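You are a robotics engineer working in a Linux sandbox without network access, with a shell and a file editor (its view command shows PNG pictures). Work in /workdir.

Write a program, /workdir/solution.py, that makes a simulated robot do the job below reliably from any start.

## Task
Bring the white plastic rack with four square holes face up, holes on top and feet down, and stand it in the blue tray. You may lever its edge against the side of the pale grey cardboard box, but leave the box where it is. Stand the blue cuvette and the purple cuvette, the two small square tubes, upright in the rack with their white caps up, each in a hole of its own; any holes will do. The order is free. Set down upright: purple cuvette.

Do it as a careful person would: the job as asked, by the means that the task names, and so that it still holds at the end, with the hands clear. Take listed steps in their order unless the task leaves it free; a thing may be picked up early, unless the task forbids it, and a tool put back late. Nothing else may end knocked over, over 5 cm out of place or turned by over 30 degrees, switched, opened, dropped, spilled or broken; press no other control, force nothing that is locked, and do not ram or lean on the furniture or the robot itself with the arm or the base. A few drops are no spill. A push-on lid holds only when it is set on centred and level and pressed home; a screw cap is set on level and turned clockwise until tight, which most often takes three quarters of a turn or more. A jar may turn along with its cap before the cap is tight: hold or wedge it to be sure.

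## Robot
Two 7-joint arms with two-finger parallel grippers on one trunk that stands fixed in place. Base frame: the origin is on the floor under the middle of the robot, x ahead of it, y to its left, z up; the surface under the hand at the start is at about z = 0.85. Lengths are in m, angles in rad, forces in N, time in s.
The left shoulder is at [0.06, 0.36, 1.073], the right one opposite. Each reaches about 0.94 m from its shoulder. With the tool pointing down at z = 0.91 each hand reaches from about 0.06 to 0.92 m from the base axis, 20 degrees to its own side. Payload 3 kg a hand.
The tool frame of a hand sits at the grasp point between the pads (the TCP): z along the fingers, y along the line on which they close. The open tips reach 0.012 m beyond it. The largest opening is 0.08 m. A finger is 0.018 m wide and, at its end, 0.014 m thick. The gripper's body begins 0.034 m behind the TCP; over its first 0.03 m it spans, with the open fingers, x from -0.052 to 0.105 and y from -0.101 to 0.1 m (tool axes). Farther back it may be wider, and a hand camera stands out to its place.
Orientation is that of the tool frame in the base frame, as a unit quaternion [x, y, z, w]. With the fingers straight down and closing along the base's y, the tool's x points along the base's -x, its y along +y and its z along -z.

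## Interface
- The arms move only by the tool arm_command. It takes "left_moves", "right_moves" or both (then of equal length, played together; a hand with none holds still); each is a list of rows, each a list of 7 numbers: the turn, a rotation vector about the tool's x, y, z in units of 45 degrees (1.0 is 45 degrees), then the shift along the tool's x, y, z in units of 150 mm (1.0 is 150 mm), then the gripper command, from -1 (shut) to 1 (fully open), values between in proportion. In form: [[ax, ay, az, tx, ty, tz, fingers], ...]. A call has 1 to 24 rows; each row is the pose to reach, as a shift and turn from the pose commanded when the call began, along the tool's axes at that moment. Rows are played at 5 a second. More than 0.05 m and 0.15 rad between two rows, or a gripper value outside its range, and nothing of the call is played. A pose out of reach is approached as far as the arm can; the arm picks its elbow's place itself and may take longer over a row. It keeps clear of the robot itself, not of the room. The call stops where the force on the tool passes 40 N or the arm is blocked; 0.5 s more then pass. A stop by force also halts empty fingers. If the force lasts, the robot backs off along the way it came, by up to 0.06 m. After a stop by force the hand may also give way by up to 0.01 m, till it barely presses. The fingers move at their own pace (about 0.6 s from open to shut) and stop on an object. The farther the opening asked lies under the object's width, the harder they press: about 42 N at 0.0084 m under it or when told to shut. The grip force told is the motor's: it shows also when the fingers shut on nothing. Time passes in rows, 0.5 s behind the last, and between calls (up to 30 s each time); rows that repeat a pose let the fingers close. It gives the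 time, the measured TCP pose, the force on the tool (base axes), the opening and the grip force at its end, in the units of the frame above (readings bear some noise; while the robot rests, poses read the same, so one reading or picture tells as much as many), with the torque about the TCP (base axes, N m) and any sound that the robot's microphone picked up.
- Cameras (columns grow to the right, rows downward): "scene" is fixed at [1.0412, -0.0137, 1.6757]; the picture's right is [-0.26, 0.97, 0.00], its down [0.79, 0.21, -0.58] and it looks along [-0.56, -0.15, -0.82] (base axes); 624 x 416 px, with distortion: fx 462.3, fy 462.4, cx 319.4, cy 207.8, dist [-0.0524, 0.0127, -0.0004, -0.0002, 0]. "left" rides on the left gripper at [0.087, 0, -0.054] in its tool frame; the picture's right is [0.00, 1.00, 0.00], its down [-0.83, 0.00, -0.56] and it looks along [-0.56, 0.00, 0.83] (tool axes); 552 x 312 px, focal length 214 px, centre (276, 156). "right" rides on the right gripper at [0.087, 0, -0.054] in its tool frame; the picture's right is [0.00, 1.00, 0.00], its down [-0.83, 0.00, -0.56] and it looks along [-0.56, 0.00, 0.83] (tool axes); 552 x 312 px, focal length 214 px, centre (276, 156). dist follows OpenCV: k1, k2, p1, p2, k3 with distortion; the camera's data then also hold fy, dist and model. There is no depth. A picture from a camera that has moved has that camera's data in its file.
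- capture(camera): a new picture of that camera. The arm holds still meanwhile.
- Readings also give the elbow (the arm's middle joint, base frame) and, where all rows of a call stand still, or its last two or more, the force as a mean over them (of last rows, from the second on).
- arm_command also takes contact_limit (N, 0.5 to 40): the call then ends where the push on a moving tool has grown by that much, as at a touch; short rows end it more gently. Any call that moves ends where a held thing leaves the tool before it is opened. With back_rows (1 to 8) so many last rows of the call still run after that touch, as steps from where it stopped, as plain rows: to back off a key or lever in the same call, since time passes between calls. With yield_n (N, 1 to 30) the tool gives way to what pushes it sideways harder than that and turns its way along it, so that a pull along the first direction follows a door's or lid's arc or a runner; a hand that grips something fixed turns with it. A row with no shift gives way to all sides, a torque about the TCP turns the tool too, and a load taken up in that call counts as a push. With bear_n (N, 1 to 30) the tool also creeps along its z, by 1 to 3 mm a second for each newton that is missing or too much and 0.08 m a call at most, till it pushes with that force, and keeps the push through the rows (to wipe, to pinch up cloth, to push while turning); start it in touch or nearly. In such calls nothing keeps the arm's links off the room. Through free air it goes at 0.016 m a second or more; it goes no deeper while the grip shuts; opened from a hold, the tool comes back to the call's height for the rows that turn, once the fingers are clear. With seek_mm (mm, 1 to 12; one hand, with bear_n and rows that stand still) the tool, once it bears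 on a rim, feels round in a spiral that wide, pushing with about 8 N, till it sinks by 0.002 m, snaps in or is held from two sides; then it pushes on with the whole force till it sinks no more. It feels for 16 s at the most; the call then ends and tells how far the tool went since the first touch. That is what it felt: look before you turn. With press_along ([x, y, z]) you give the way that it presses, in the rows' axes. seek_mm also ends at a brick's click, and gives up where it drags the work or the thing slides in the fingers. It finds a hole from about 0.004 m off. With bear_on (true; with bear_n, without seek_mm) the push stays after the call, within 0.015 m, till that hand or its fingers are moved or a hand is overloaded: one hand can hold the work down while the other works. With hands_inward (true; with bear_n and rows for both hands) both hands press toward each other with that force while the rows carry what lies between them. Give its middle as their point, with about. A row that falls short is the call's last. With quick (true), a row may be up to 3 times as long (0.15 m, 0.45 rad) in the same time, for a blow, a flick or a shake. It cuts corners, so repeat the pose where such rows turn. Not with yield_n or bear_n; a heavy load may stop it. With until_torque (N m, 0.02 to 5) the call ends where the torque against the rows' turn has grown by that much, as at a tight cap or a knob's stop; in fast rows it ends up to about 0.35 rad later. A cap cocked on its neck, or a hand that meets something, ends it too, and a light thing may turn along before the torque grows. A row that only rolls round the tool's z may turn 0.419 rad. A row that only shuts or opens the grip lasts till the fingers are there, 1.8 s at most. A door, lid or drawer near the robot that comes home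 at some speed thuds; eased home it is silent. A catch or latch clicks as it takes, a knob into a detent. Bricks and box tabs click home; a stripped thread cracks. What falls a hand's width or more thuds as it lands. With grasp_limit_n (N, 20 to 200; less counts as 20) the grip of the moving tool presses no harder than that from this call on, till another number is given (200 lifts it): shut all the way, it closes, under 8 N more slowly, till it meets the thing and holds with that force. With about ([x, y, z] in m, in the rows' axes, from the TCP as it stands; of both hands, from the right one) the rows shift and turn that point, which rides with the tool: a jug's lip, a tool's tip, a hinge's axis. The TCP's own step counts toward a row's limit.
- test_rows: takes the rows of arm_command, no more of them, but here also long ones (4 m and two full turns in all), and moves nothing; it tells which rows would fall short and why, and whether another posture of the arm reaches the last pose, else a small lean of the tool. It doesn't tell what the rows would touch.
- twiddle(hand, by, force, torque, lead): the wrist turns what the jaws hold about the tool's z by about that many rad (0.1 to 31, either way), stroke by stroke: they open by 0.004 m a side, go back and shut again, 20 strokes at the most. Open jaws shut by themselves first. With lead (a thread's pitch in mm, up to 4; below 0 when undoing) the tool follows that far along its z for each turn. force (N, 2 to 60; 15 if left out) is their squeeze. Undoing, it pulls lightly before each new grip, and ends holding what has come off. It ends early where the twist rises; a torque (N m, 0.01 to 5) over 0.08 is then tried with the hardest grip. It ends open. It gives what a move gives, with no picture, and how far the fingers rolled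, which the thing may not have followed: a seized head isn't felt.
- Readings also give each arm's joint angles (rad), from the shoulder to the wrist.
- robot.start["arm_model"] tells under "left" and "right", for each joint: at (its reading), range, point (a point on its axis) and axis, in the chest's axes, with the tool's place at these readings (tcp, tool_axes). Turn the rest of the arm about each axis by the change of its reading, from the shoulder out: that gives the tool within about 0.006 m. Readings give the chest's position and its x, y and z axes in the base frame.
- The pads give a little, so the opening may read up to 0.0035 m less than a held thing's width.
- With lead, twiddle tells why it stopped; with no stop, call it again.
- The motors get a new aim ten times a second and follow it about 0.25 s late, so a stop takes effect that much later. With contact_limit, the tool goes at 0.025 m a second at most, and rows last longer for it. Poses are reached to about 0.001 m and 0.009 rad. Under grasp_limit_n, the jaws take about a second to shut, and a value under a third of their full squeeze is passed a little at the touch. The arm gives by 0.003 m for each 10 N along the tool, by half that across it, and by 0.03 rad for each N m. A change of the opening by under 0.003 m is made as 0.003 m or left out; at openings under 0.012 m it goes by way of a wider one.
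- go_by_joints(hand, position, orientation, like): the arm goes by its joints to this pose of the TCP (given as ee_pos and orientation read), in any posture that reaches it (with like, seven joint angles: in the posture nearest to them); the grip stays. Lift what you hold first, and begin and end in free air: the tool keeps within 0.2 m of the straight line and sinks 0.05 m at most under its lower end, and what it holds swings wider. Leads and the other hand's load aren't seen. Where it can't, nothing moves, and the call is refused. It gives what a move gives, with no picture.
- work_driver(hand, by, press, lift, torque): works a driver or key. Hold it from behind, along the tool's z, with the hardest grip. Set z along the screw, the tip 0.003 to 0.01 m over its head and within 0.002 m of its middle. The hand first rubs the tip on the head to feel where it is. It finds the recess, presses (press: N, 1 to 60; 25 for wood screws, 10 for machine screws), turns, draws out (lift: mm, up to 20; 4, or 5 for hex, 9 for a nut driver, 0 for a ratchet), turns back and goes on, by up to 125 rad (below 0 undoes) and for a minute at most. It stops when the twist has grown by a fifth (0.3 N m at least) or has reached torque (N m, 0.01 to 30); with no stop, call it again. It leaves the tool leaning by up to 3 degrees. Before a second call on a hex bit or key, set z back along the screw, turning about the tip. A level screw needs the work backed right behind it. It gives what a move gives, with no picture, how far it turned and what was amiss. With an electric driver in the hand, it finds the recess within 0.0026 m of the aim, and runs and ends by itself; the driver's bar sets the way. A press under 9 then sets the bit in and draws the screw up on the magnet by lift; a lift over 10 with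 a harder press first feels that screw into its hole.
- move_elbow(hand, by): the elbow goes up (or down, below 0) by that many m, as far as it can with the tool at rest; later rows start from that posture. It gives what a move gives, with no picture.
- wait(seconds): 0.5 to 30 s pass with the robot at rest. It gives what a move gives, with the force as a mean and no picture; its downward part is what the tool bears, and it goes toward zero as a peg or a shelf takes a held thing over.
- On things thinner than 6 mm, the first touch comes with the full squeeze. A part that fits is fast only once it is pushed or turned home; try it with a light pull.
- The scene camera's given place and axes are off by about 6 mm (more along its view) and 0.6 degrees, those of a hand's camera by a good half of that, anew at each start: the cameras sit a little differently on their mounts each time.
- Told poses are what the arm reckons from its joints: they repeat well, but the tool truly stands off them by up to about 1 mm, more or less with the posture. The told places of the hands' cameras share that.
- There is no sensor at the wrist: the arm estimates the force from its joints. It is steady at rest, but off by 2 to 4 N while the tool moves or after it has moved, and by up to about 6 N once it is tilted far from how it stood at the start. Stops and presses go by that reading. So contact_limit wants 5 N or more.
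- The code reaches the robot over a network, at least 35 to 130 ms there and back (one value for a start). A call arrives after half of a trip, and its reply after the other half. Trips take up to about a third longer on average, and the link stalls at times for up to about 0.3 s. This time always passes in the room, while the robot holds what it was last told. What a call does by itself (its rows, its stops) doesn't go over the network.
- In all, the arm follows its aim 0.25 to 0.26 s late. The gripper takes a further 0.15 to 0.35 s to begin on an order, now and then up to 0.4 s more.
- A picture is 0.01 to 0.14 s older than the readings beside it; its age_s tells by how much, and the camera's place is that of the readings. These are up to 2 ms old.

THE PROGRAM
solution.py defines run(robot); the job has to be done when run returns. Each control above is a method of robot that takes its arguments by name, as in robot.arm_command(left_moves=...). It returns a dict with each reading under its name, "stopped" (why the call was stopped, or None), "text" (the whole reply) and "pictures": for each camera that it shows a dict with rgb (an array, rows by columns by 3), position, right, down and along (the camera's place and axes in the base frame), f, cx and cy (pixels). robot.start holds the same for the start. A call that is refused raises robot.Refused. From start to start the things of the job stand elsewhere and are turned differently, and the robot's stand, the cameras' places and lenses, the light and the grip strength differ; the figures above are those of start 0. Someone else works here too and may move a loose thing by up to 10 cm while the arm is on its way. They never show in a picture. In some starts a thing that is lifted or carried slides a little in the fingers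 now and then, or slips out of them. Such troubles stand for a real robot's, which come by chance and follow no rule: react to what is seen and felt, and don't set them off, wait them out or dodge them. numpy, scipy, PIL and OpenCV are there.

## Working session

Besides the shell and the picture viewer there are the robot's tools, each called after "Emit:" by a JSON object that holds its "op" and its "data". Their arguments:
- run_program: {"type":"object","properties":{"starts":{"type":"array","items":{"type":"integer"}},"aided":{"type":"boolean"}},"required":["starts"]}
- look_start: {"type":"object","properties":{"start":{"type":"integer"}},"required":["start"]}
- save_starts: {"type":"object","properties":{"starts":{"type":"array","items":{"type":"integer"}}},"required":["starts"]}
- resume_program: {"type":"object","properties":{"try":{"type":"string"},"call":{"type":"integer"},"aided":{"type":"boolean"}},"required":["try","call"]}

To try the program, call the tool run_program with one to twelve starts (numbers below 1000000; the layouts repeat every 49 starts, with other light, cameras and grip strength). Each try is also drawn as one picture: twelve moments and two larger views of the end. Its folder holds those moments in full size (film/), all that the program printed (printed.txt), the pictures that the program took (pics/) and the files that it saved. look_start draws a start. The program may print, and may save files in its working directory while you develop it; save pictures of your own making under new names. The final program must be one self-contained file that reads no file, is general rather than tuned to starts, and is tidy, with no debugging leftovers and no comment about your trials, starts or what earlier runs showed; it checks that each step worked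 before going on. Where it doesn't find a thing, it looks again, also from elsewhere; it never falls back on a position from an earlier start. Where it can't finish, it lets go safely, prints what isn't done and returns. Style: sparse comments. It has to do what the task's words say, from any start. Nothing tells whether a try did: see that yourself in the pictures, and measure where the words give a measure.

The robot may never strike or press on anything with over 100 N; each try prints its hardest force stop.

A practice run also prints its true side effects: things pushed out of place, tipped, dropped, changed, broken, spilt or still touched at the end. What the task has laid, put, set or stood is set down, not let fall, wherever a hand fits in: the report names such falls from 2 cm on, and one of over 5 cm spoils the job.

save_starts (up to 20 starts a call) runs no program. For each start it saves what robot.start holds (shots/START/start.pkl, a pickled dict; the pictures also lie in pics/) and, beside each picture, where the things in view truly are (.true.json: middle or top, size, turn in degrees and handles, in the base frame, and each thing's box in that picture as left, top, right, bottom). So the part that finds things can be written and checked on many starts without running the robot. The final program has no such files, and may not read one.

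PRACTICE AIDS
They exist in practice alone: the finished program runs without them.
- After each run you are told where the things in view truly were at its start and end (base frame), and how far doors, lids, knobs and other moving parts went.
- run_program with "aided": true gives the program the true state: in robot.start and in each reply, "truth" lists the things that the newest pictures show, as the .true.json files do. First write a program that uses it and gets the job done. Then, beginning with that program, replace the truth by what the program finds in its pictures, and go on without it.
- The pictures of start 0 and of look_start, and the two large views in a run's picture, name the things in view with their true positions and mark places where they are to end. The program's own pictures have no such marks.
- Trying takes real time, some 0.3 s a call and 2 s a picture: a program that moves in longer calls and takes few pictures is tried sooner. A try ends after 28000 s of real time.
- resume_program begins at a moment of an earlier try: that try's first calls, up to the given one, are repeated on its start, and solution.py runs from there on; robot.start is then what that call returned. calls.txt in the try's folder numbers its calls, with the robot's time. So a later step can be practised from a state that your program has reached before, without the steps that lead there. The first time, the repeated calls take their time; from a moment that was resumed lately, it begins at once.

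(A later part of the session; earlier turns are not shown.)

```bash
cd /workdir; cat parts/g_job.py
```

```text
# ---------------------------------------------------------------- the job

VANTAGES = [[pointing((0.47, -0.17, 1.2)), pointing((0.52, -0.02, 1.2), -50),
             pointing((0.62, -0.36, 1.17), 90), pointing((0.74, -0.17, 1.17), 160)],
            [pointing((0.6, -0.2, 1.08), 170), pointing((0.48, -0.28, 1.08), 100),
             pointing((0.5, -0.42, 1.1)), pointing((0.42, -0.1, 1.08), -10)],
            [pointing((0.72, -0.02, 1.17), 20), pointing((0.82, -0.1, 1.15), 120),
             pointing((0.8, -0.42, 1.12), 90), pointing((0.68, -0.42, 1.1), 20)]]
HOVER = 0.055
LIFT = {"tray": 0.035, "bench": 0.035, "hole": 0.06, "air": 0.0}
GRIP_FORCE = {"rack": 40, "purple": 28, "blue": 28}
PAD_GIVE = 6e-5
SEEN = 0.5


def yawed(R, angles):
    return rot(np.outer(rad(angles), Z)) @ R


def overlooking(point, yaw, height):
    """The tool at a height over the bench, from where its camera looks at a point aslant."""
    tool = pointing((point[0], point[1], TABLE + height), yaw)
    return shifted(tool, (0.84 * height - 0.042) * tool[:3, 0])


def snags(tools):
    """Whether a cuvette's cap would lie along an edge or a groove of the pads, where it can jam."""
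    reach = apply(tools, corners(finger_blocks(0)[:1]))[..., 0].max(-1)
    return (reach > CAP_BLOCK[0] - CAP_BLOCK[3] - 0.002) & (np.abs(tools[:, 0, [0, 2]]).max(1) > np.cos(rad(12)))


def suits(kind, grips, spare):
    """How well each grip suits a kind of destination."""
    if kind == "hole":
        lean = np.arccos(np.clip(-grips[:, 2, 0], -1, 1))
        return np.where(lean < rad(40 - 14 * spare), -2 * lean - 60 * np.abs(grips[:, 2, 3] - 0.009), -np.inf)
    return np.where((grips[:, 2, 2] > 0.3) | (kind != "air"), 0, -np.inf)


class Job:
    def __init__(self, robot):
        self.scene = Scene()
        self.hands = Hands(robot, self.scene)
        self.first_view = View("left", robot.start["pictures"]["left"], self.hands.tool("left"), self.hands.width("left"))
        self.near_edge = None
        self.focus = None
        self.aim = None
        self.doubted = {}
        self.to_bench = False
        self.patience = 28

    # ------------------------------------------------------------ the state of things

    def hole_of(self, name):
        return self.scene.hole_under(self.scene.pose[name]) if name in self.scene.pose else None

    def seated(self):
        return [name for name in TUBES if self.hole_of(name) is not None]

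    def rack_done(self):
        pose = self.scene.pose
        if "rack" not in pose or "tray" not in pose:
            return False
        inside = apply(inv(pose["tray"]) @ pose["rack"], SHAPES["rack"].corners)
        return pose["rack"][2, 2] > np.cos(rad(3)) and (np.abs(inside[:, :2]) < (0.108, 0.068)).all()

    def undone(self):
        return ["rack"] * (not self.rack_done()) + [name for name in TUBES if name not in self.seated()]

    def in_hands(self):
        return [load.name for load in self.hands.held.values()]

    def missing(self):
        return [name for name in SHAPES if name not in self.scene.pose and name not in self.in_hands()]

    def put(self, name, T):
        """Notes a thing's new pose; cuvettes in the rack go along with it."""
        pose = self.scene.pose
        if name in ("rack", "tray") and name in pose and T[:3, 0] @ pose[name][:3, 0] < 0:
            T = T @ frame(rot(np.pi * Z))
        for rider in self.seated() if name == "rack" else ():
            pose[rider] = T @ inv(pose[name]) @ pose[rider]
        pose[name] = levelled(T) if name in TUBES else T

    # ------------------------------------------------------------ looking

    def picture(self, hand):
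        """Takes a picture, measures from it how the hand's load sits, and blanks the load out of it."""
        view, held = self.hands.capture(hand), self.hands.held
        if hand in held:
            fit = self.scene.in_hand(held[hand].name, held[hand].grip, view)
            if fit.share > 0.45:
                held[hand] = held[hand]._replace(grip=fit.pose)
            seen = inv(self.scene.camera(view)) @ view.tool @ held[hand].grip
            view.free = view.without(view.free, SHAPES[held[hand].name].solids, seen, 0.001)
        return view

    def look(self, hand, wanted=None):
        """Measures the wanted thing in a new picture, and follows any other that has been moved."""
        scene, view = self.scene, self.picture(hand)
        for name in [n for n in SHAPES if n in scene.pose and n not in self.in_hands()]:
            share, count = scene.quality(name, scene.pose[name], [view])
            if name != wanted and (share > 0.25 or count < 40 or name in self.seated()):
                continue
            fit = scene.refit(name, view)
            if fit.share < 0.7 or fit.count < 15:
                found = scene.seek(name, [view])
                if found and found.share > max(0.72, fit.share + 0.1) and found.count > 40 and scene.is_flat(name, found.pose):
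                    fit = found
            if fit.share > (SEEN if name == wanted else 0.7) and fit.count >= 15:
                self.put(name, fit.pose)
            elif name == wanted and norm(self.doubted.get(name, 0) - scene.pose[name][:3, 3]) > 0.005:
                self.doubted[name] = scene.pose[name][:3, 3]
                raise Setback(f"the {name} is not seen where it was", self.doubted[name])

    def identify(self, views):
        """Fits each thing to the views, or searches them for it; the names of those that they show."""
        scene, shown, rough = self.scene, set(), self.near_edge is None
        for name in [n for n in SHAPES if n not in self.in_hands()]:
            fit = scene.settle(name, scene.pose[name], views) if name in scene.pose else Fit(None, 0, 100)
            if fit.count < 40:
                continue
            if fit.share < 0.7:
                found = scene.seek(name, views)
                if found and found.count >= 60 and found.share > max(0.35 if rough else 0.6, fit.share + 0.08):
                    fit = found
            if fit.share > (0.35 if rough else SEEN):
                self.put(name, fit.pose)
                shown.add(name)
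                if rough and name != "tray":
                    scene.calibrate(views)
            elif name not in ("box", "tray"):
                scene.pose.pop(name, None)
        return shown

    def views_from(self, hand, vantages, most):
        """Pictures from the first reachable pose of each vantage."""
        views = []
        for poses in vantages:
            if len(views) < most and any(self.hands.travel(hand, pose) for pose in poses):
                views.append(self.picture(hand))
        return views

    def around(self, point):
        yaws = np.array([15, 75, 135, 180, -35, -90]) + self.scene.random.uniform(-15, 15)
        return [[overlooking(point, yaw, height) for height in (0.13, 0.2, 0.3)] for yaw in yaws]

    def rounds(self):
        """The vantages of each round of a survey, and how many pictures it takes."""
        if self.focus is not None:
            yield self.around(self.focus), 3
        for number, poses in enumerate(VANTAGES):
            yield [[pose] for pose in poses], 4
            if number == 0 and "tray" in self.scene.pose:
                yield self.around(self.scene.pose["tray"][:3, 3]), 5

    def survey(self):
        """Looks closely at the place in doubt, then from other sides while a thing is missing; the names shown."""
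        hands, shown = self.hands, set()
        hand = next(iter(hands.held), "right")
        if self.near_edge is None:
            hands.rise("left", PARKED["left"][2, 3])
        hands.park(other(hand))
        if not hands.held:
            hands.opening[hand] = OPEN
        for vantages, most in self.rounds():
            views = self.views_from(hand, vantages, most)
            if len(views) < 2 and not hands.held:
                hands.park(hand, afresh=True)
                views = self.views_from(hand, vantages, most)
            if len(views) >= 2:
                shown |= self.identify(views)
                if self.near_edge is None and not {"box", "tray"} & set(self.missing()):
                    self.calibrate(views)
            if hands.held or shown and not self.missing():
                break
        if self.near_edge is None:
            raise Setback("not found: " + ", ".join(self.missing()))
        return shown

    def calibrate(self, views):
        """Fits the cameras' mounts, with two close views added, and lays out the room to work in."""
        scene, hands = self.scene, self.hands
        hands.instrument = frame(p=scene.pose["box"][:3, 3] * (1, 1, 0) + (-0.25, 0.315, TABLE))
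        name = next(n for n in ("purple", "blue", "rack", "tray") if n in scene.pose)
        over = scene.pose[name][:3, 3] * (1, 1, 0) + (TABLE + 0.09) * Z
        scene.calibrate(views + [self.picture("right") for yaw in (130, 20) if hands.travel("right", pointing(over, yaw))])
        scene.calibrate([self.first_view], trust=True)
        self.near_edge = float(np.clip(scene.pose["box"][0, 3] - 0.26, 0.44, 0.6))

    # ------------------------------------------------------------ where things can go

    def on_bench(self, name, turns, height, room, close_to):
        """Poses at the best free spots of the bench, and the liking of each."""
        grid = np.meshgrid(self.near_edge + np.arange(0, 0.2, 0.03), np.arange(-0.43, -0.02, 0.03), [TABLE + 0.01])
        points = np.stack(grid, -1).reshape(-1, 3)
        things = [(T, SHAPES[n].solids + np.repeat([0, 0.05 * (n == "box")], 3))
                  for n, T in self.scene.pose.items() if n != name]
        space = distances(points, things)
        liking = bonus(space, room + 0.04) * 2 - 2 - 3 * norm(points[:, :2] - close_to[:2])
        best = np.argsort(-np.where(space > room, liking, -np.inf))[:min(10, np.sum(space > room))]
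        spots = points[best, None] * (1, 1, 0) + (TABLE + height) * Z
        return frame(turns[None], spots).reshape(-1, 4, 4), np.repeat(liking[best], len(turns))

    def in_tray(self):
        offsets = np.array([(x, y, 0.006) for x in (-0.015, 0, 0.015) for y in (-0.015, 0, 0.015)])
        targets = self.scene.pose["tray"] @ frame(yawed(np.eye(3), (0, 180))[:, None], offsets).reshape(-1, 4, 4)
        targets[:, 2, 3] = TRAY_FLOOR + RACK_TOP
        far = norm(targets[:, :2, 3] - self.hands.arms["right"].points[0, :2])
        from_box = distances(targets[:, :3, 3], [(self.scene.pose["box"], SHAPES["box"].solids)])
        liking = 2 * bonus(from_box, 0.13) - 15 * np.maximum(far - 0.72, 0) - np.tile(12 * norm(offsets[:, :2]), 2)
        tubes = [(T, SHAPES[n].solids) for n, T in self.scene.pose.items() if n in TUBES]
        space = gaps(targets, SHAPES["rack"].solids, tubes)
        return targets[space > 0.025], liking[space > 0.025]

    def in_holes(self, name):
        taken = [self.hole_of(tube) for tube in self.seated() if tube != name]
        holes = [hole for hole in range(len(HOLES)) if hole not in taken]
        targets = self.scene.pose["rack"] @ SEATS[holes, None] @ frame(rot(np.outer(rad([0, 90, 180, 270]), X)))
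        targets = targets.reshape(-1, 4, 4)
        liking = np.repeat([-0.4 * any(abs(hole - t) == 1 for t in taken) for hole in holes], 4)
        liking = liking - 8 * np.maximum(self.near_edge - 0.05 - targets[:, 0, 3], 0)
        loose = [(T, SHAPES[n].solids) for n, T in self.scene.pose.items() if n in TUBES and n != name]
        free = gaps(shifted(targets, 0.01 * Z), SHAPES[name].solids, loose) > 0.003
        return targets[free], liking[free]

    def in_air(self):
        """The rack on end between the arms, with its holes toward the left one."""
        upright = np.array([np.column_stack([s * Z, s * X, Y]) for s in (1, -1)])
        turns = np.concatenate([yawed(R, (-20, 0, 20)) for R in upright])
        points = np.array([(self.near_edge + x, y, z) for x in (-0.05, 0) for y in (-0.28, -0.2)
                           for z in (0.98, 1.02, 1.07)])
        targets = frame(turns[None], points[:, None]).reshape(-1, 4, 4)
        things = self.hands.obstacles("left", ["rack"], alone=True)
        takers = np.array([targets @ frame(R, -R @ PAD) for R in yawed(DOWN, (0, 180))])
        liking = self.hands.rate("left", takers.reshape(-1, 4, 4), 0.05, things).reshape(2, -1).max(0)
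        good = np.isfinite(liking) & (gaps(targets, SHAPES["rack"].solids, things) > 0.02)
        return targets[good], (liking - targets[:, :3, 3] @ (8, 0, 5))[good]

    def destinations(self, hand, name, T, detour):
        """Where a thing, now at T, may go next, the best first: kind, target poses, liking of each."""
        here, yaws = T[:3, 3], np.arange(0, 360, 30)
        if name == "rack":
            yield ("tray",) + self.in_tray()
            if detour or T[2, 2] < 0.99:
                yield ("bench",) + self.on_bench(name, yawed(np.eye(3), yaws), RACK_TOP, 0.09, here)
            if hand == "right":
                yield ("air",) + self.in_air()
            if detour:
                yield ("bench",) + self.on_bench(name, yawed(DOWN, yaws), RACK_TOP, 0.09, here)
        else:
            if self.rack_done():
                yield ("hole",) + self.in_holes(name)
            if detour or T[2, 0] < 0.99 or here[2] > TABLE + TUBE_END + 0.002:
                yield ("bench",) + self.on_bench(name, yawed(CAP_UP, yaws), TUBE_END, 0.05, here)
            if detour:
                turns = np.concatenate([yawed(rot(rad(roll) * X), (90, 135, 180, -90)) for roll in (0, 90, 180, 270)])
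                targets, liking = self.on_bench(name, turns, TUBE_SIDE, 0.06, np.array([self.near_edge, -0.24]))
                yield "bench", targets, liking + targets[:, 1, 0] + self.scene.random.uniform(0, 0.7, len(liking))

    # ------------------------------------------------------------ planning a transfer

    def square_grasps(self, name, lengthwise):
        """Tool poses, their liking and the width to grasp; the fingers close on the sides of a thing,
        or lengthwise: on a cuvette's ends or on a foot of the rack."""
        T = self.scene.pose[name]
        if name == "rack" and lengthwise:
            width, points = 0.0075, SIGNS[::2] * (0.072, 0.029, 0.00765)
            sides, liking = yawed(np.eye(3), (90, -90)), np.zeros(len(points))
        elif name == "rack":
            width, points = 0.032, np.outer([0, -0.017, 0.017, -0.034, 0.034, -0.048, 0.048], X)
            sides, liking = rot(np.outer(rad([0, 180]), X)), -12 * norm(points)
        elif lengthwise:
            width, points = 2 * TUBE_END, np.outer([0, -0.003, 0.003, -0.005, 0.005], Y)
            sides, liking = yawed(np.eye(3), (90, -90)), -100 * norm(points)
        else:
            width, points = 2 * TUBE_SIDE, np.outer([0.017, 0.02, 0.004, -0.004, -0.012], X)
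            sides, liking = rot(np.outer(rad([0, 90, 180, 270]), X)), np.array([0, -0.1, -0.1, -0.2, -0.4])
        R = (T[:3, :3] @ sides[:, None] @ rot(np.outer(rad(np.arange(0, 360, 5)), Y))).reshape(-1, 3, 3)
< truncated lines 282-330 >
... in self.destinations(hand, name, T, detour) if len(tools) else ():
                if not len(targets):
                    continue
                grips = inv(tools) @ T
                height = ((apply(inv(grips), corners(PALM)) @ targets[:, 2, :3].T).min(1) + targets[:, 2, 3]).max(1) - TABLE
                first = np.where(height > 0.004, merits + 2 * bonus(height, 0.02) + suits(kind, grips, 1), -np.inf)
                chosen = np.argsort(-first)[:min(np.isfinite(first).sum(), 4000 // len(targets), 80)]
                if not len(chosen):
                    continue
                total, places = self.rate_places(hand, name, kind, grips[chosen], openings[chosen].max(), targets, 1)
                plan = self.best_transfer(hand, name, kind, tools[chosen], openings[chosen], places,
                                          total + merits[chosen, None] + liking)
                if plan:
                    return plan
        return None

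    def best_transfer(self, hand, name, kind, grasps, openings, places, merits):
        """Rehearses pairs of grasp and place, the best first, until one is in reach all the way."""
        hands = self.hands
        for _ in range(14):
            i, j = np.unravel_index(np.argmax(merits), merits.shape)
            if not np.isfinite(merits[i, j]):
                break
            load, place = Load(name, inv(grasps[i]) @ self.scene.pose[name], openings[i]), places[i, j]
            pick = np.array([backed(grasps[i], HOVER / 2), grasps[i], self.lifted(hand, grasps[i], load)])
            alike = near(grasps[i], grasps, 1, rad(8))
            there = hands.route(hand, hands.tool(hand), hands.joints(hand), backed(grasps[i], HOVER), pick,
                                hands.bulk(hand, load.opening), hands.obstacles(hand))
            if not there or not hands.in_reach(hand, np.concatenate([there[0], pick])):
                merits[alike] = -np.inf
            elif hands.route(hand, pick[-1], there[1], shifted(place, LIFT[kind] * Z), np.array([place, backed(place, HOVER)]),
                             hands.bulk(hand, load.opening, load), hands.obstacles(hand, [name])):
                return there[0], grasps[i], load.opening
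            else:
                merits[alike] -= 2 * near(place, places[alike], 1, rad(20))
                merits[i, j] = -np.inf
        return None

    def lifted(self, hand, tool, load):
        """The tool raised from a grasp, and a little aside if that takes its load off a neighbour."""
        poses = shifted(tool, 0.035 * Z + 0.008 * np.array([0 * X, X, -X, Y, -Y]))
        room = gaps(poses @ load.grip, SHAPES[load.name].solids, self.hands.obstacles(hand, [load.name]))
        return poses[np.argmax(np.minimum(room, 0.008))]

    def plan_place(self, hand):
        """Where the hand's load goes next: kind, the thing's pose there and the path to a point over it."""
        hands = self.hands
        load, tool = hands.held[hand], hands.tool(hand)
        for kind, targets, liking in self.destinations(hand, load.name, tool @ load.grip, True):
            if not len(targets) or self.to_bench and kind != "bench":
                continue
            merits, places = (a[0] for a in self.rate_places(hand, load.name, kind, load.grip[None], load.opening, targets, 0))
            overs = shifted(places, LIFT[kind] * Z)
            merits += liking - 0.15 * norm(change(tool, overs)[:, 3:]) + 1.5 * near(tool, overs, 0.012, 0.25)
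            for _ in range(12):
                j = np.argmax(merits)
                if not np.isfinite(merits[j]):
                    break
                path = hands.way_to(hand, overs[j], np.array([places[j], backed(places[j], HOVER)]))
                if path is not None:
                    return kind, targets[j], path
                merits -= 2 * near(places[j], places, 1, rad(20))
                merits[j] = -np.inf
        raise Setback(f"no place for the {load.name} is in reach")

    # ------------------------------------------------------------ acting

    def close_on(self, hand, name, grasp):
        """Moves in along the fingers and shuts them on a thing."""
        hands, opening = self.hands, self.hands.opening[hand]
        hands.trim(hand, backed(grasp, HOVER), 0.0015)
        hands.approach(hand, grasp)
        hands.set_fingers(hand, 0, grasp_limit_n=GRIP_FORCE[name])
        grip = inv(hands.tool(hand)) @ self.scene.pose[name]
        axis = grip[:3, np.argmax(np.abs(grip[1, :3]))]
        R, middle = swing(axis * np.sign(axis[1]), Y) @ grip[:3, :3], gripped(name, grip)[:3]
        grip = frame(R, apply(grip, middle[None])[0] * (1, 0, 1) - R @ middle)
        if not -PAD_GIVE * GRIP_FORCE[name] < hands.width(hand) - thickness(name, grip) < 0.0008:
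            hands.set_fingers(hand, opening)
            raise Setback(f"the fingers did not close squarely on the {name}")
        del self.scene.pose[name]
        hands.held[hand] = Load(name, grip, opening)
        hands.shunned.append(grasp)
        self.to_bench = False

    def fetch(self, hand, name, detour):
        """Picks a thing up, if it can be brought on from there; whether it did."""
        hands = self.hands
        for _ in range(4):
            plan = self.plan_pick(hand, name, detour)
            if not plan:
                break
            path, self.aim, hands.opening[hand] = plan
            planned = self.scene.pose[name]
            hands.go(hand, path)
            self.look(hand, name)
            grasp = self.scene.pose[name] @ inv(planned) @ self.aim
            merit = hands.rate(hand, shifted(grasp, 0.001 * Z)[None], hands.opening[hand], hands.obstacles(hand), 0)
            if near(planned, self.scene.pose[name], 0.005, 0.1) and np.isfinite(merit[0]):
                self.close_on(hand, name, grasp)
                hands.slide(hand, self.lifted(hand, hands.tool(hand), hands.held[hand]), 0.008)
                self.picture(hand)
                return True
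        return False

    def deliver(self, hand):
        """Takes the hand's load over its next place, looks again until both agree, and leaves it there."""
        hands, pose = self.hands, self.scene.pose
        for _ in range(6):
            kind, target, path = self.plan_place(hand)
            self.aim = shifted(path[-1], -LIFT[kind] * Z)
            hands.go(hand, path)
            if kind == "air":
                return self.hand_over()
            base = {"tray": "tray", "hole": "rack"}.get(kind)
            before = pose[base] if base else None
            self.look(hand, base)
            if base:
                target = pose[base] @ inv(before) @ target
            if near(self.aim, target @ inv(hands.held[hand].grip), 0.007, 0.07):
                return self.insert(hand, target) if kind == "hole" else self.set_down(hand, target)
        raise Setback(f"the {hands.held[hand].name} does not come to rest over its place")

    def lower(self, hand, place, beyond):
        """Sinks to a pose and beyond it until the load touches; how far above the pose it ended."""
        hands, goal = self.hands, shifted(place, -beyond * Z)
        touched = hands.slide(hand, goal, 0.0012, contact_limit=6)
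        if not touched and not near(hands.tool(hand), goal, beyond + 0.002, 0.05):
            raise Setback("the hand falls short of its goal")
        return hands.tool(hand)[2, 3] - place[2, 3]

    def let_go(self, hand, T):
        hands = self.hands
        load = hands.held.pop(hand)
        self.put(load.name, T)
        wide, eased = min(load.opening + 0.02, OPEN), shifted(hands.tool(hand), 0.0015 * Z)
        roomy = np.isfinite(hands.rate(hand, eased[None], wide, hands.obstacles(hand), 0)[0])
        hands.set_fingers(hand, hands.width(hand) + 0.004)
        hands.slide(hand, eased)
        hands.set_fingers(hand, wide if roomy else load.opening)
        hands.slide(hand, backed(hands.tool(hand), HOVER), 0.012)

    def set_down(self, hand, target):
        hands, name = self.hands, self.hands.held[hand].name
        leeway = 0.019 if name in TUBES else 0.005
        for _ in range(4):
            place = target @ inv(hands.held[hand].grip)
            hands.approach(hand, shifted(place, (leeway + 0.004) * Z))
            self.picture(hand)
            if near(place, target @ inv(hands.held[hand].grip), 0.003, 0.035):
                if self.lower(hand, place, min(leeway, 0.011)) > leeway:
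                    break
                self.let_go(hand, target)
                return self.look(hand, name)
        raise Setback(f"the {name} does not come down on its place")

    def insert(self, hand, target):
        """Lines the cuvette up with its hole by sight, just over the rack, and sinks it in by feel."""
        hands, pose, name = self.hands, self.scene.pose, self.hands.held[hand].name
        in_rack, depth = inv(pose["rack"]) @ target, RACK_TOP - HOLE_FLOOR
        for aside in ((0, 0), (0, 0), (1, 0), (-1, 0), (0, 1), (0, -1)):
            for attempt in range(4):
                place = pose["rack"] @ in_rack @ inv(hands.held[hand].grip)
                place = shifted(place, 0.0015 * place[:3, :2] @ aside * (1, 1, 0))
                over = shifted(place, (depth + 0.005) * Z)
                if not near(self.aim, place, 0.015, 0.2):
                    raise Setback(f"the {name} is no longer over its hole")
                if attempt and near(hands.tool(hand), over, 0.0012, 0.025):
                    break
                hands.approach(hand, over)
                self.look(hand, "rack")
            hands.trim(hand, over, 0.0004)
            if self.lower(hand, place, 0.004) < 0.006:
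                self.let_go(hand, pose["rack"] @ in_rack)
                self.focus = pose["rack"][:3, 3]
                return
            hands.slide(hand, over, 0.004)
        self.to_bench = True
        raise Setback(f"the {name} does not go into its hole")

    def hand_over(self):
        """The left hand takes the rack from the right one, from the side of the holes."""
        hands, pose = self.hands, self.scene.pose
        try:
            for _ in range(3):
                self.picture("right")
                planned = pose["rack"] = hands.tool("right") @ hands.held["right"].grip
                plan = self.plan_pick("left", "rack")
                if not plan:
                    break
                path, grasp, hands.opening["left"] = plan
                hands.go("left", path)
                self.picture("right")
                if near(planned, hands.tool("right") @ hands.held["right"].grip, 0.004, 0.08):
                    self.close_on("left", "rack", grasp)
                    break
        finally:
            pose.pop("rack", None)
        if "left" not in hands.held:
            raise Setback("the left hand cannot take the rack")
        hands.set_fingers("right", hands.held.pop("right").opening)
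        hands.slide("right", backed(hands.tool("right"), HOVER), 0.012)
        hands.park("right")
        self.picture("left")

    def pick_up_next(self):
        """Picks up the rack, or a cuvette that stands, or one that lies; a detour only if nothing else helps."""
        hands, pose = self.hands, self.scene.pose
        names = [name for name in self.undone() if name in pose]
        if "rack" in names and self.seated():
            names = self.seated()
        names.sort(key=lambda name: (name != "rack", pose[name][2, 0] < 0.9, -pose[name][1, 3]))
        if not names:
            raise Setback("not found: " + ", ".join(self.missing()))
        hands.park("left")
        if abs(hands.joints("right")[2]) > TWISTED:
            hands.park("right", afresh=True)
        if any(self.fetch("right", name, False) for name in names):
            return
        for hand, detour in (("right", False), ("right", True), ("left", False), ("left", True)):
            hands.park("right", afresh=True)
            if any(self.fetch(hand, name, detour) for name in names):
                self.patience -= detour
                return
        raise Setback("nothing can be grasped", pose[names[0]][:3, 3])

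    def withdraw(self):
        """After a setback, takes empty fingers back the way they came and lifts the hands off the things."""
        hands = self.hands
        for hand in PARKED:
            tool = hands.tool(hand)
            if hand not in hands.held and not near(tool, PARKED[hand], 0.02, 0.05):
                hands.slide(hand, backed(tool, 0.04), 0.01)
            hands.rise(hand, min(hands.tool(hand)[2, 3] + 0.04, TABLE + 0.11))

    def give_up(self):
        """Puts what is held down on the bench, at worst right where it is, and takes the hands away."""
        hands, self.to_bench = self.hands, True
        for planned in (True, True, False, False):
            try:
                for hand in list(hands.held):
                    if planned:
                        self.withdraw()
                        self.deliver(hand)
                    else:
                        hands.slide(hand, shifted(hands.tool(hand), -0.4 * Z), 0.004, contact_limit=8)
                        self.let_go(hand, hands.tool(hand) @ hands.held[hand].grip)
                for hand in PARKED:
                    hands.park(hand)
                return
            except Setback as setback:
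                print("Setback:", setback.reason)

    def work(self):
        """Surveys, picks up and delivers until the pictures show the job done; whether they did."""
        hands, sure, shaken = self.hands, False, False
        while self.patience > 0:
            self.patience -= 0.2
            try:
                if shaken:
                    shaken = False
                    self.withdraw()
                if not sure or self.focus is not None:
                    shown, sure, self.focus = self.survey(), True, None
                    if not self.undone() and shown >= {"rack", *TUBES}:
                        hands.park("right")
                        return True
                elif hands.held:
                    self.deliver(next(iter(hands.held)))
                elif self.undone():
                    self.pick_up_next()
                else:
                    raise Setback("the cuvettes have not been seen in the rack", self.scene.pose["rack"][:3, 3])
            except Setback as setback:
                print("Setback:", setback.reason)
                if not isinstance(setback, Slip):
                    self.patience -= 1
                    hands.shunned += [] if self.aim is None else [self.aim]
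                self.focus = self.aim[:3, 3] if setback.where is None and self.aim is not None else setback.where
                self.aim, sure, shaken = None, False, True
        return False


def run(robot):
    job = Job(robot)
    if job.work():
        print("Done: the rack stands in the tray with both cuvettes in it.")
    else:
        job.give_up()
        print("Not done:", ", ".join(job.undone()) or "the last check")
```

```bash
cd /workdir; cat dev/th.sh; cat dev/handset.py; ls dev; cat dev/t_hand2.py 2>/dev/null | head -80
```

```text
export OMP_NUM_THREADS=1
for m in $*; do for p in 0 1; do timeout 280 python3 dev/t_hand2.py $p $m > /tmp/th_$m$p.txt 2>&1 & done; wait; echo == $m; cat /tmp/th_${m}0.txt /tmp/th_${m}1.txt | sort | tail -${N:-30}; done
exec(open('/workdir/dev/show.py').read().split("if __name__")[0])
np.set_printoptions(precision=1,suppress=True,linewidth=200)
S=[]
for run in sorted(glob.glob('runs/*/dump.pkl')):
    run=run.split('/')[1]
    if int(run[:3])<11: continue
    try: D,_=views_of(run)
    except Exception: continue
    seq=None
    for k,d in D.items():
        if d['hand'] not in d['held']: seq=None; continue
        name=d['held'][d['hand']][0]; t=(d['truth'] or {}).get(NAMES[name])
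        if name not in TUBES: seq=None; continue
        if seq is None or seq['name']!=name: seq=dict(run=run,name=name,first=d['held'][d['hand']][1],views=[]); S.append(seq)
        if t: seq['views'].append(dict(d,c=apply(inv(d['tool']),np.array([t['centre']]))[0],tilt=t['tilt'],truth=None))
S=[s for s in S if s['views']]
pickle.dump(S,open('/tmp/handset.pkl','wb')); print(len(S),sum(len(s['views']) for s in S))
for s in S:
    c0=s['first'][:3,3]
    for d in s['views']:
        if norm((d['c']-c0)[[0,2]])>0.004: print(s['run'],d['n'],s['name'],'grip',s['first'][:3,0].round(1),c0*1000,'->',d['c']*1000,'tilt',d['tilt'],'expected %.0f'%np.degrees(np.arccos((d['tool']@s['first'])[2,0])),d['width']); c0=d['c']
bak5
build.sh
col.py
crop.py
ctl.py
ctl2.py
ctl3.py
cut.sh
dims.py
dims2.py
drops.py
drops2.py
ed.py
flip.py
g.py
handset.py
hooks.py
lg.sh
lib.py
lst.py
m2.py
mont.py
mv.py
parts_v1
probe.py
probe2.py
probe3.py
probe4.py
see_hand.py
show.py
sim.py
t_arm.py
t_col.py
t_end.py
t_hand.py
t_hand2.py
t_p6.py
t_seek.py
t_tray.py
th.sh
exec(open('/workdir/dev/show.py').read().split("if __name__")[0])
import time,types
np.set_printoptions(precision=1,suppress=True,linewidth=200)
S=pickle.load(open('/tmp/handset.pkl','rb')); part,mode=int(sys.argv[1]),sys.argv[2]
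g=np.random.default_rng(5); E=[]; t0=time.time()
for n,s in enumerate(S):
    a,r,th=g.uniform(0,6.28),g.uniform(0.004,0.013),g.normal(0,0.09)
    if n%2!=part: continue
    first=s['first']
    if mode=='slid':
        if first[2,0]>-0.7: continue
        first=frame(p=PAD+r*np.array([np.cos(a),0,np.sin(a)]))@frame(rot(th*Y))@frame(p=-PAD)@first
    job=Job.__new__(Job); job.scene=Scene(); job.hands=types.SimpleNamespace()
    hand=s['views'][0]['hand']; job.hands.held={hand:Load(s['name'],first,0.03,*[first]*(len(Load._fields)-3))}
    for i,d in enumerate(s['views'][:2 if mode=='slid' else 9]):
        job.scene.mount=d['mount']; job.scene.pose=dict(d['pose']); v=view_of(d); job.hands.capture=lambda h:v
        job.picture(hand); G=job.hands.held[hand].grip
        e=(G[:3,3]-d['c'])*1000; tilt=np.degrees(np.arccos((d['tool']@G)[2,0])); dt=abs(tilt-d['tilt']); E.append((norm(e[[0,2]]),dt))
        if norm(e[[0,2]])>3.5 or dt>4: print(s['run'],d['n'],s['name'],'#%d'%i,e,'tilt %.0f/%d'%(tilt,d['tilt']),G[:3,0],G[:3,3]*1000)
E=np.array(E); print('N',len(E),'bad',((E[:,0]>3.5)|(E[:,1]>4)).sum(),'pos',np.percentile(E[:,0],[50,90,97]),'tilt',np.percentile(E[:,1],[50,90,97]),'%.0fs'%(time.time()-t0))
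```

```bash
cd /workdir; sed -n 280,332p parts/g_job.py; cat parts/c_vision.py; cat parts/b_shapes.py
```

```text
            sides, liking = rot(np.outer(rad([0, 90, 180, 270]), X)), np.array([0, -0.1, -0.1, -0.2, -0.4])
        R = (T[:3, :3] @ sides[:, None] @ rot(np.outer(rad(np.arange(0, 360, 5)), Y))).reshape(-1, 3, 3)
        R = R[R[:, 2, 2] < (0.3 if name in self.in_hands() else -0.3)]
        depth = PAD + 0.002 * Z * (name == "rack" and not lengthwise)
        tools = frame(R[None], apply(T, points)[:, None] - R @ depth).reshape(-1, 4, 4)
        askew = np.arccos(np.minimum(np.abs(tools[:, :3, 2] @ T[:3, :3]).max(1), 1))
        liking = np.repeat(liking, len(R)) - 1.2 * askew
        if name == "rack":
            liking += 1.5 * bonus(norm(apply(inv(T) @ tools, CAMERA[None])[:, 0, 1:]), 0.055)
        return tools, liking, width

    def grasps(self, hand, name, lengthwise, loosely):
        """Possible grasps as tool poses, openings and merits; loose ones are higher up, aside or askew,
        for a thing that is hemmed in and turns into line as the fingers shut."""
        T, obstacles, random = self.scene.pose[name], self.hands.obstacles(hand), self.scene.random
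        tools, liking, width = self.square_grasps(name, lengthwise)
        raised = np.zeros(len(tools))
        if loosely and len(tools):
            i = random.integers(len(tools), size=6000)
            step = random.triangular(-1, 0, 1, (6000, 6)) * (0.007, 0.003 + width / 10, 0, 0, 0.2, 0.25 if lengthwise else 0.6)
            step[:, 3] = random.triangular(-0.3, 0, 0.3, 6000)
            raised = random.uniform(0, 0.007, 6000)
            tools, liking = tools[i] @ nudged(np.eye(4), step), liking[i] - 100 * norm(step[:, :3]) - 3 * norm(step[:, 3:])
        lowest = apply(tools, corners(finger_blocks(width + 0.016)))[:, :, 2].min(1)
        lift = np.maximum(self.scene.floor(T[:3, 3]) + 0.0012 - lowest, raised)
        tools, liking = shifted(tools, lift[:, None] * Z), liking - 100 * lift
        openings = width + np.array([0.018, 0.008])
        room = np.max([gaps(tools, finger_blocks(opening), obstacles) for opening in openings], 0)
        kept = np.flatnonzero((lift < 0.0075) & (room > 0.001) & ~(snags(inv(T) @ tools) & (name in TUBES)))
        kept = kept[np.argsort(-liking[kept] - bonus(room[kept], 0.008))[:1200]]
        merits = np.array([self.hands.rate(hand, tools[kept], opening, obstacles, 0.7 if loosely else 1)
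                           for opening in openings]) + liking[kept]
        good = np.isfinite(merits.max(0))
        return tools[kept][good], openings[merits.argmax(0)][good], merits.max(0)[good]

    def rate_places(self, hand, name, kind, grips, opening, targets, spare):
        """The merit and the tool's pose for leaving a thing, held in each of the grips, at each target."""
        tools = targets[None] @ inv(grips)[:, None]
        lowest = apply(tools, corners(finger_blocks(opening)))[..., 2].min(-1)
        lift = np.maximum(apply(targets, SHAPES[name].corners)[..., 2].min(-1) + 0.0018 - lowest, 0)
        tools = shifted(tools, np.minimum(lift, 0.005 - 0.004 * spare)[..., None] * Z)
        merits = self.hands.rate(hand, tools.reshape(-1, 4, 4), opening, self.hands.obstacles(hand, [name]), spare)
        return merits.reshape(lift.shape) - 100 * lift + suits(kind, grips, spare)[:, None], tools

    def plan_pick(self, hand, name, detour=False):
        """A grasp from which a thing can be brought a step on: the path to it, its pose and opening, or None."""
        T = self.scene.pose[name]
        ways = [(False, False), (False, True), (True, False), (True, True)]
        for lengthwise, loosely in ways if detour else ways[::2] if name == "rack" else ways[:1]:
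            tools, openings, merits = self.grasps(hand, name, lengthwise, loosely)
            for kind, targets, liking in self.destinations(hand, name, T, detour) if len(tools) else ():
                if not len(targets):
                    continue


# ---------------------------------------------------------------- seeing

CONTRAST = np.array([0.2, 0.35, 0.45, 0.5, 0.2])
BLOOM = np.array([0.2, 0.5, 0.0, 0.0, 0.1])

Match = namedtuple("Match", "index found normal strength weight")


def ramp(value, low, high):
    return np.clip((value - low) / (high - low), 0, 1)


def lookup(image, uv):
    """Bilinear samples of an image at any array of pixel positions."""
    flat = np.clip(uv, -5, 2000).reshape(-1, 2).astype(np.float32)
    padded = np.pad(flat, ((0, 1024 - len(flat) % 1024), (0, 0))).reshape(-1, 1024, 2)
    values = cv2.remap(image, padded, None, cv2.INTER_LINEAR, borderMode=cv2.BORDER_REPLICATE)
    return values.reshape((-1,) + image.shape[2:])[:len(flat)].reshape(uv.shape[:-1] + image.shape[2:])


class View:
    """A picture of a hand's camera, with a map for each tone that the things show."""

    def __init__(self, hand, picture, tool, width):
        self.hand, self.tool = hand, tool
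        axes = np.array([picture["right"], picture["down"], picture["along"]]).T
        self.told = frame(Rotation.from_matrix(axes).as_matrix(), picture["position"])
        self.f, self.centre = picture["f"], np.array([picture["cx"], picture["cy"]]) - 0.5
        self.rgb = np.asarray(picture["rgb"], np.float32)[..., :3]
        self.whole = np.zeros(self.rgb.shape[:2], np.float32)
        self.whole[3:-3, 3:-3] = 1
        self.free = self.without(self.whole, finger_blocks(width), inv(self.told) @ tool, 0.002)
        self.backlit, self.stress = False, 0
        self.tones = self.tone_maps()
        self.edge_tones = self.tones[..., :CAP].copy()
        self.soft_tones = cv2.GaussianBlur(self.edge_tones, (0, 0), 1.3)

    def tone_maps(self):
        rgb = cv2.GaussianBlur(self.rgb, (0, 0), 0.6)
        high, low = rgb.max(2), rgb.min(2)
        grey = rgb[(high - low < 0.22 * high) & (high < 235) & (low > 25)]
        if len(grey) < 500:
            grey = np.full((1, 3), 70.0)
        cast = np.median(grey / grey.mean(1, keepdims=True), 0)
        bench = float(np.clip(np.percentile(grey.mean(1), 30), 40, 100))
        r, g, b = np.moveaxis(rgb / cast.astype(np.float32), 2, 0)
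        blueness = ramp((b - r) / (b + r + 0.4 * bench), 0.06, 0.2)
        pale = ramp(r / bench, 1.45, 2.0) * (1 - blueness)
        return np.dstack([
            r / 255,
            ramp((b - r) / bench, 0.15, 1.15),
            blueness * (1 - 0.8 * ramp(r / bench, 0.7, 1.5)),
            ramp((np.minimum(r, b) - g) / (g + 0.5 * bench), 0.03, 0.2),
            r / 255,
            ramp((r - b) / (r + b + 0.4 * bench), 0.08, 0.2) * ramp(g / bench, 1.0, 1.4),
            pale,
            1 - pale]).astype(np.float32)

    def pixels(self, points):
        return self.centre + self.f * points[..., :2] / np.maximum(points[..., 2:], 0.01)

    def without(self, mask, solids, M, margin):
        mask = mask.copy()
        for solid in solids + np.repeat([0, margin], 3):
            points = apply(M, corners(solid[None]))
            if points[:, 2].max() > 0.02:
                cv2.fillConvexPoly(mask, cv2.convexHull(np.round(self.pixels(points)).astype(np.int32)), 0)
        return mask

    def nearest(self, uv):
        rows, columns = self.free.shape
        return np.clip(uv[..., 1] + 0.5, 0, rows - 1).astype(int), np.clip(uv[..., 0] + 0.5, 0, columns - 1).astype(int)

    def trace(self, shape, M, pick=slice(None)):
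        """Edge samples of a shape at poses M in the camera's frame: points, outward normals and weights,
        which are low for the rack's edges seen end-on and zero for edges turned away."""
        R = M[..., :3, :3]
        sight = -np.einsum("...ji,...j->...i", R, M[..., :3, 3])[..., None, :] - shape.point[pick]
        grazing = 0.15 * norm(sight) * shape.inner[pick]
        shows = (np.sum(sight * shape.face_a[pick], -1) > grazing) != (np.sum(sight * shape.face_b[pick], -1) > 0)
        plane = np.cross(shape.along[pick], sight)
        plane *= np.sign(np.sum(plane * shape.out[pick], -1))[..., None]
        points = apply(M, shape.point[pick])
        weight = np.maximum(ramp(norm(plane) / norm(sight), 0.1, 0.45), shape.exposed[pick])
        normal = unit(plane @ np.swapaxes(R[..., :2, :], -1, -2))
        return points, normal, weight * (shows & (points[..., 2] > 0.03)) * (1 + self.stress * normal[..., 1] ** 2)

    def match(self, shape, M, others, reach):
        """Looks along the normal of each visible edge sample for the edge in the picture."""
        points, normal, weight = self.trace(shape, M)
        uv = self.pixels(points)
        shows = (weight > 0) & (lookup(self.free, uv) > 0.99)
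        beside = points + np.pad(normal, ((0, 0), (0, 1))) * points[:, 2:] * 1.5 / self.f
        back = inv(M)
        shows &= shape.exposed | ~pierced(back[:3, 3], apply(back, beside * 3), shape.solids)
        for other, place in others:
            back = inv(place)
            shows &= ~pierced(back[:3, 3], apply(back, points * 0.98), other.solids + [0, 0, 0, .001, .001, .001])
        index = np.flatnonzero(shows)
        uv, normal = uv[index], normal[index]
        at = np.arange(-reach - 1.5, reach + 1.6, 0.25)
        line = uv[:, None] + at[:, None] * normal[:, None]
        side = 0.7 * normal[:, None, ::-1] * [1, -1]
        colour = (lookup(self.rgb, line + side) + lookup(self.rgb, line - side)) / 2
        tone = np.take_along_axis(lookup(self.edge_tones, line), shape.tone[index, None, None] % CAP, 2)[..., 0]
        slope = norm(colour[:, 8:] - colour[:, :-8])[:, 1:-1]
        before, here, after = slope[:, :-2], slope[:, 1:-1], slope[:, 2:]
        drop = (tone[:, :-12] - tone[:, 12:]) / CONTRAST[shape.tone[index]][:, None]
        drop = np.where((shape.tone[index, None] == CAP) | self.backlit, np.maximum(drop, -0.7 * drop), drop)
        strength = ramp(drop, 0.1, 1) * ((here >= before) & (here > after) & (here > 10))
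        best = np.argmax(strength * here ** 0.3 * np.exp(-(at[6:-6] / reach) ** 2), 1)
        row = np.arange(len(index))
        before, here, after = before[row, best], here[row, best], after[row, best]
        offset = at[6:-6][best] + 0.125 * (after - before) / np.maximum(2 * here - before - after, 1e-6)
        found = uv + np.clip(offset, -reach, reach)[:, None] * normal
        return Match(index, found, normal, strength[row, best], weight[index])

    def misses(self, shape, M, matched):
        """Pixel distances of the matched samples from their edges, and their slope in the camera's frame."""
        index, found, normal = matched[:3]
        points = apply(M, shape.point[index])
        depth = np.maximum(points[:, 2:], 0.01)
        slope = np.hstack([normal, -np.sum(normal * points[:, :2], 1, keepdims=True) / depth]) * self.f / depth
        miss = np.sum((self.pixels(points) - found) * normal, 1) + BLOOM[shape.tone[index]]
        return miss, points, slope

    def edge_support(self, shape, M, pick):
        """A quick, tolerant measure of how well each of many poses explains the picture: sum and count."""
        points, normal, weight = self.trace(shape, M, pick)
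        uv, tone = self.pixels(points), shape.tone[pick]
        inner, outer = self.nearest(uv - 1.8 * normal), self.nearest(uv + 1.8 * normal)
        weight = weight * self.free[outer]
        drop = (self.soft_tones[inner + (tone % CAP,)] - self.soft_tones[outer + (tone % CAP,)]) / CONTRAST[tone]
        drop = np.abs(drop) if self.backlit else drop
        return (np.tanh(0.6 * drop) * weight).sum(-1), weight.sum(-1)


# ---------------------------------------------------------------- the things

WHITE, TRAY_BLUE, BLUE, PURPLE, CAP, TAPE, PALE, DARK = range(8)
HOLES = (-0.051, -0.017, 0.017, 0.051)
HOLE_FLOOR = -0.007
RACK_TOP = 0.010
TRAY_FLOOR = TABLE + 0.004
TUBE_END = 0.026
TUBE_SIDE = 0.0064
TUBES = ("purple", "blue")
CAP_BLOCK = block((19, 25.7), 6.3, 6.3)
CAP_UP = rot(-np.pi / 2 * Y)
SEATS = frame(CAP_UP, [(x, 0, HOLE_FLOOR + TUBE_END) for x in HOLES])


def edge(middle, along, half, face_a, face_b, out, tone, step, least=2):
    """Sample points of an edge that shows while just one of its two faces is turned to the eye."""
    count = max(least, round(2 * half / step))
    at = (np.arange(count) + 0.5) / count * 2 - 1
    return [np.concatenate([middle + along * half * s, along, face_a, face_b, out, [tone]]) for s in at]


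def outline(solid, tone, step, trim, skip=0 * X, least=2):
    samples = []
    for i in range(3):
        for a, b in itertools.product((-1, 1), repeat=2):
            A, B = a * np.eye(3)[(i + 1) % 3], b * np.eye(3)[(i + 2) % 3]
            if solid[3 + i] > 0.003 and max(A @ skip, B @ skip) < 0.5:
                samples += edge(solid[:3] + (A + B) * solid[3:], np.eye(3)[i], solid[3 + i] - trim,
                                A, B, A + B, tone, step, 2 if i == 0 else least)
    return samples


class Shape:
    """Solids hide and collide, samples trace the edges; probes (point in mm, tone) serve the first search,
    which puts the first probe at the given levels over the bench."""

    def __init__(self, solids, samples, probes, levels, grid, rolls, noise, convex=True):
        self.solids = np.array(solids)
        samples = np.array(samples)
        self.point, self.along, self.face_a, self.face_b, self.out = np.split(samples[:, :15], 5, 1)
        self.tone = samples[:, 15].astype(int)
        self.probes = [(np.array(p) / 1000, tone) for p, tone in probes]
        self.levels, self.grid, self.rolls, self.noise = levels, grid, rolls, noise
        self.inner = ~self.face_b.any(1)
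        self.exposed = self.inner | convex
        self.corners = corners(self.solids)
        self.size = norm(self.corners).max()


def rack_shape():
    solids = [block(68.5, 16, 10)] + [block((s * 68.3, s * 75.8), 36, (-10, -5.3)) for s in (-1, 1)]
    samples = [s for solid in solids for s in outline(solid, WHITE, 0.006, 0.002)]
    for x in HOLES:
        for side in (X, -X, Y, -Y):
            samples += edge(x * X + RACK_TOP * Z + side * 0.00785, np.cross(Z, side), 0.006,
                            Z, 0 * Z, -side, WHITE, 0.004)
    probes = [((x, 0, 0), PALE) for x in (-64, -34, 0, 34, 64)]
    probes += [((x, y, 0), DARK) for x in (-40, 20) for y in (-34, 34)]
    return Shape(solids, samples, probes, (0.010, 0.022), 0.007, 16, 1.0, convex=False)


def tube_shape(tone):
    samples = outline(block((-25.7, 7.3), 5.75, 5.75), tone, 0.003, 0.001, skip=X, least=5)
    samples += outline(CAP_BLOCK, CAP, 0.003, 0.001, skip=-X, least=5)
    for side in (Y, -Y, Z, -Z):
        across = np.cross(X, side)
        samples += edge(0.0073 * X + 0.0058 * side, across, 0.005, side, 0 * Z, X, tone, 0.002)
        samples += edge(0.019 * X + 0.0063 * side, across, 0.005, side, 0 * Z, -X, CAP, 0.003)
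    probes = [((0, 0, 0), tone), ((22, 0, 0), PALE), ((-10, 0, 0), tone), ((-20, 0, 0), tone), ((15, 0, 0), PALE)]
    return Shape([block(26, 6.4, 6.4)], samples, probes, (0.007, 0.012, 0.019, 0.027, 0.036), 0.003, 4, 1.2)


def tray_shape():
    solids = [block(110, 70, (-8, -4))]
    solids += [block((s * 106, s * 110), 70, 8) for s in (-1, 1)]
    solids += [block(110, (s * 66, s * 70), 8) for s in (-1, 1)]
    samples = []
    for side, reach, half in ((X, 0.11, 0.056), (-X, 0.11, 0.056), (Y, 0.07, 0.096), (-Y, 0.07, 0.096)):
        for end, height in ((Z, 0.0075), (-Z, -0.0052)):
            samples += edge(side * reach + height * Z, np.cross(Z, side), half, end, side, side + end, TRAY_BLUE, 0.006)
    probes = [((x, y, 0), TRAY_BLUE) for x in (-90, -50, 0, 50, 90) for y in (-50, 0, 50)]
    return Shape(solids, samples, probes, (0.008,), 0.008, 0, 2.5)


def box_shape():
    solid = block(90, 69.8, 60)
    probes = [((x, 0, 60), TAPE) for x in (0, -80, -40, 40, 80)]
    probes += [((x, y, 60), PALE) for x in (-80, 80) for y in (-60, 60)]
    return Shape([solid], outline(solid, WHITE, 0.008, 0.004), probes, (0.120,), 0.008, 0, 1.0)


SHAPES = {"box": box_shape(), "tray": tray_shape(), "rack": rack_shape(),
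          "purple": tube_shape(PURPLE), "blue": tube_shape(BLUE)}


def finger_blocks(width):
    gap = width * 500
    return np.array([b for s in (-1, 1) for b in (
        block(9, (s * gap, s * (gap + 14.5)), (-5, 12)),
        block(10.5, (s * (gap + 7), s * (gap + 21)), (-14, -5)),
        block(11, (s * (gap + 7), s * (gap + 27)), (-36, -14)))])


PALM = np.array([
    block(24, 104, (-60, -34)), block(32, 104, (-105, -60)), block(48, 104, (-165, -105)),
    block((-53, -30), 16, (-80, -44)), block((30, 85), 8, (-100, -65)),
    block((72, 95), 14, (-80, -47)), block((90, 107), 14, (-80, -60))])
PAD = 0.005 * Z
CAMERA = np.array([0.087, 0, -0.054])


def gripped(name, grip):
    """The block of a thing that lies between the pads."""
    return min(SHAPES[name].solids, key=lambda solid: distances(PAD[None], [(grip, solid[None])])[0])


def thickness(name, grip):
    return 2 * np.abs(grip[1, :3]) @ gripped(name, grip)[3:]
```

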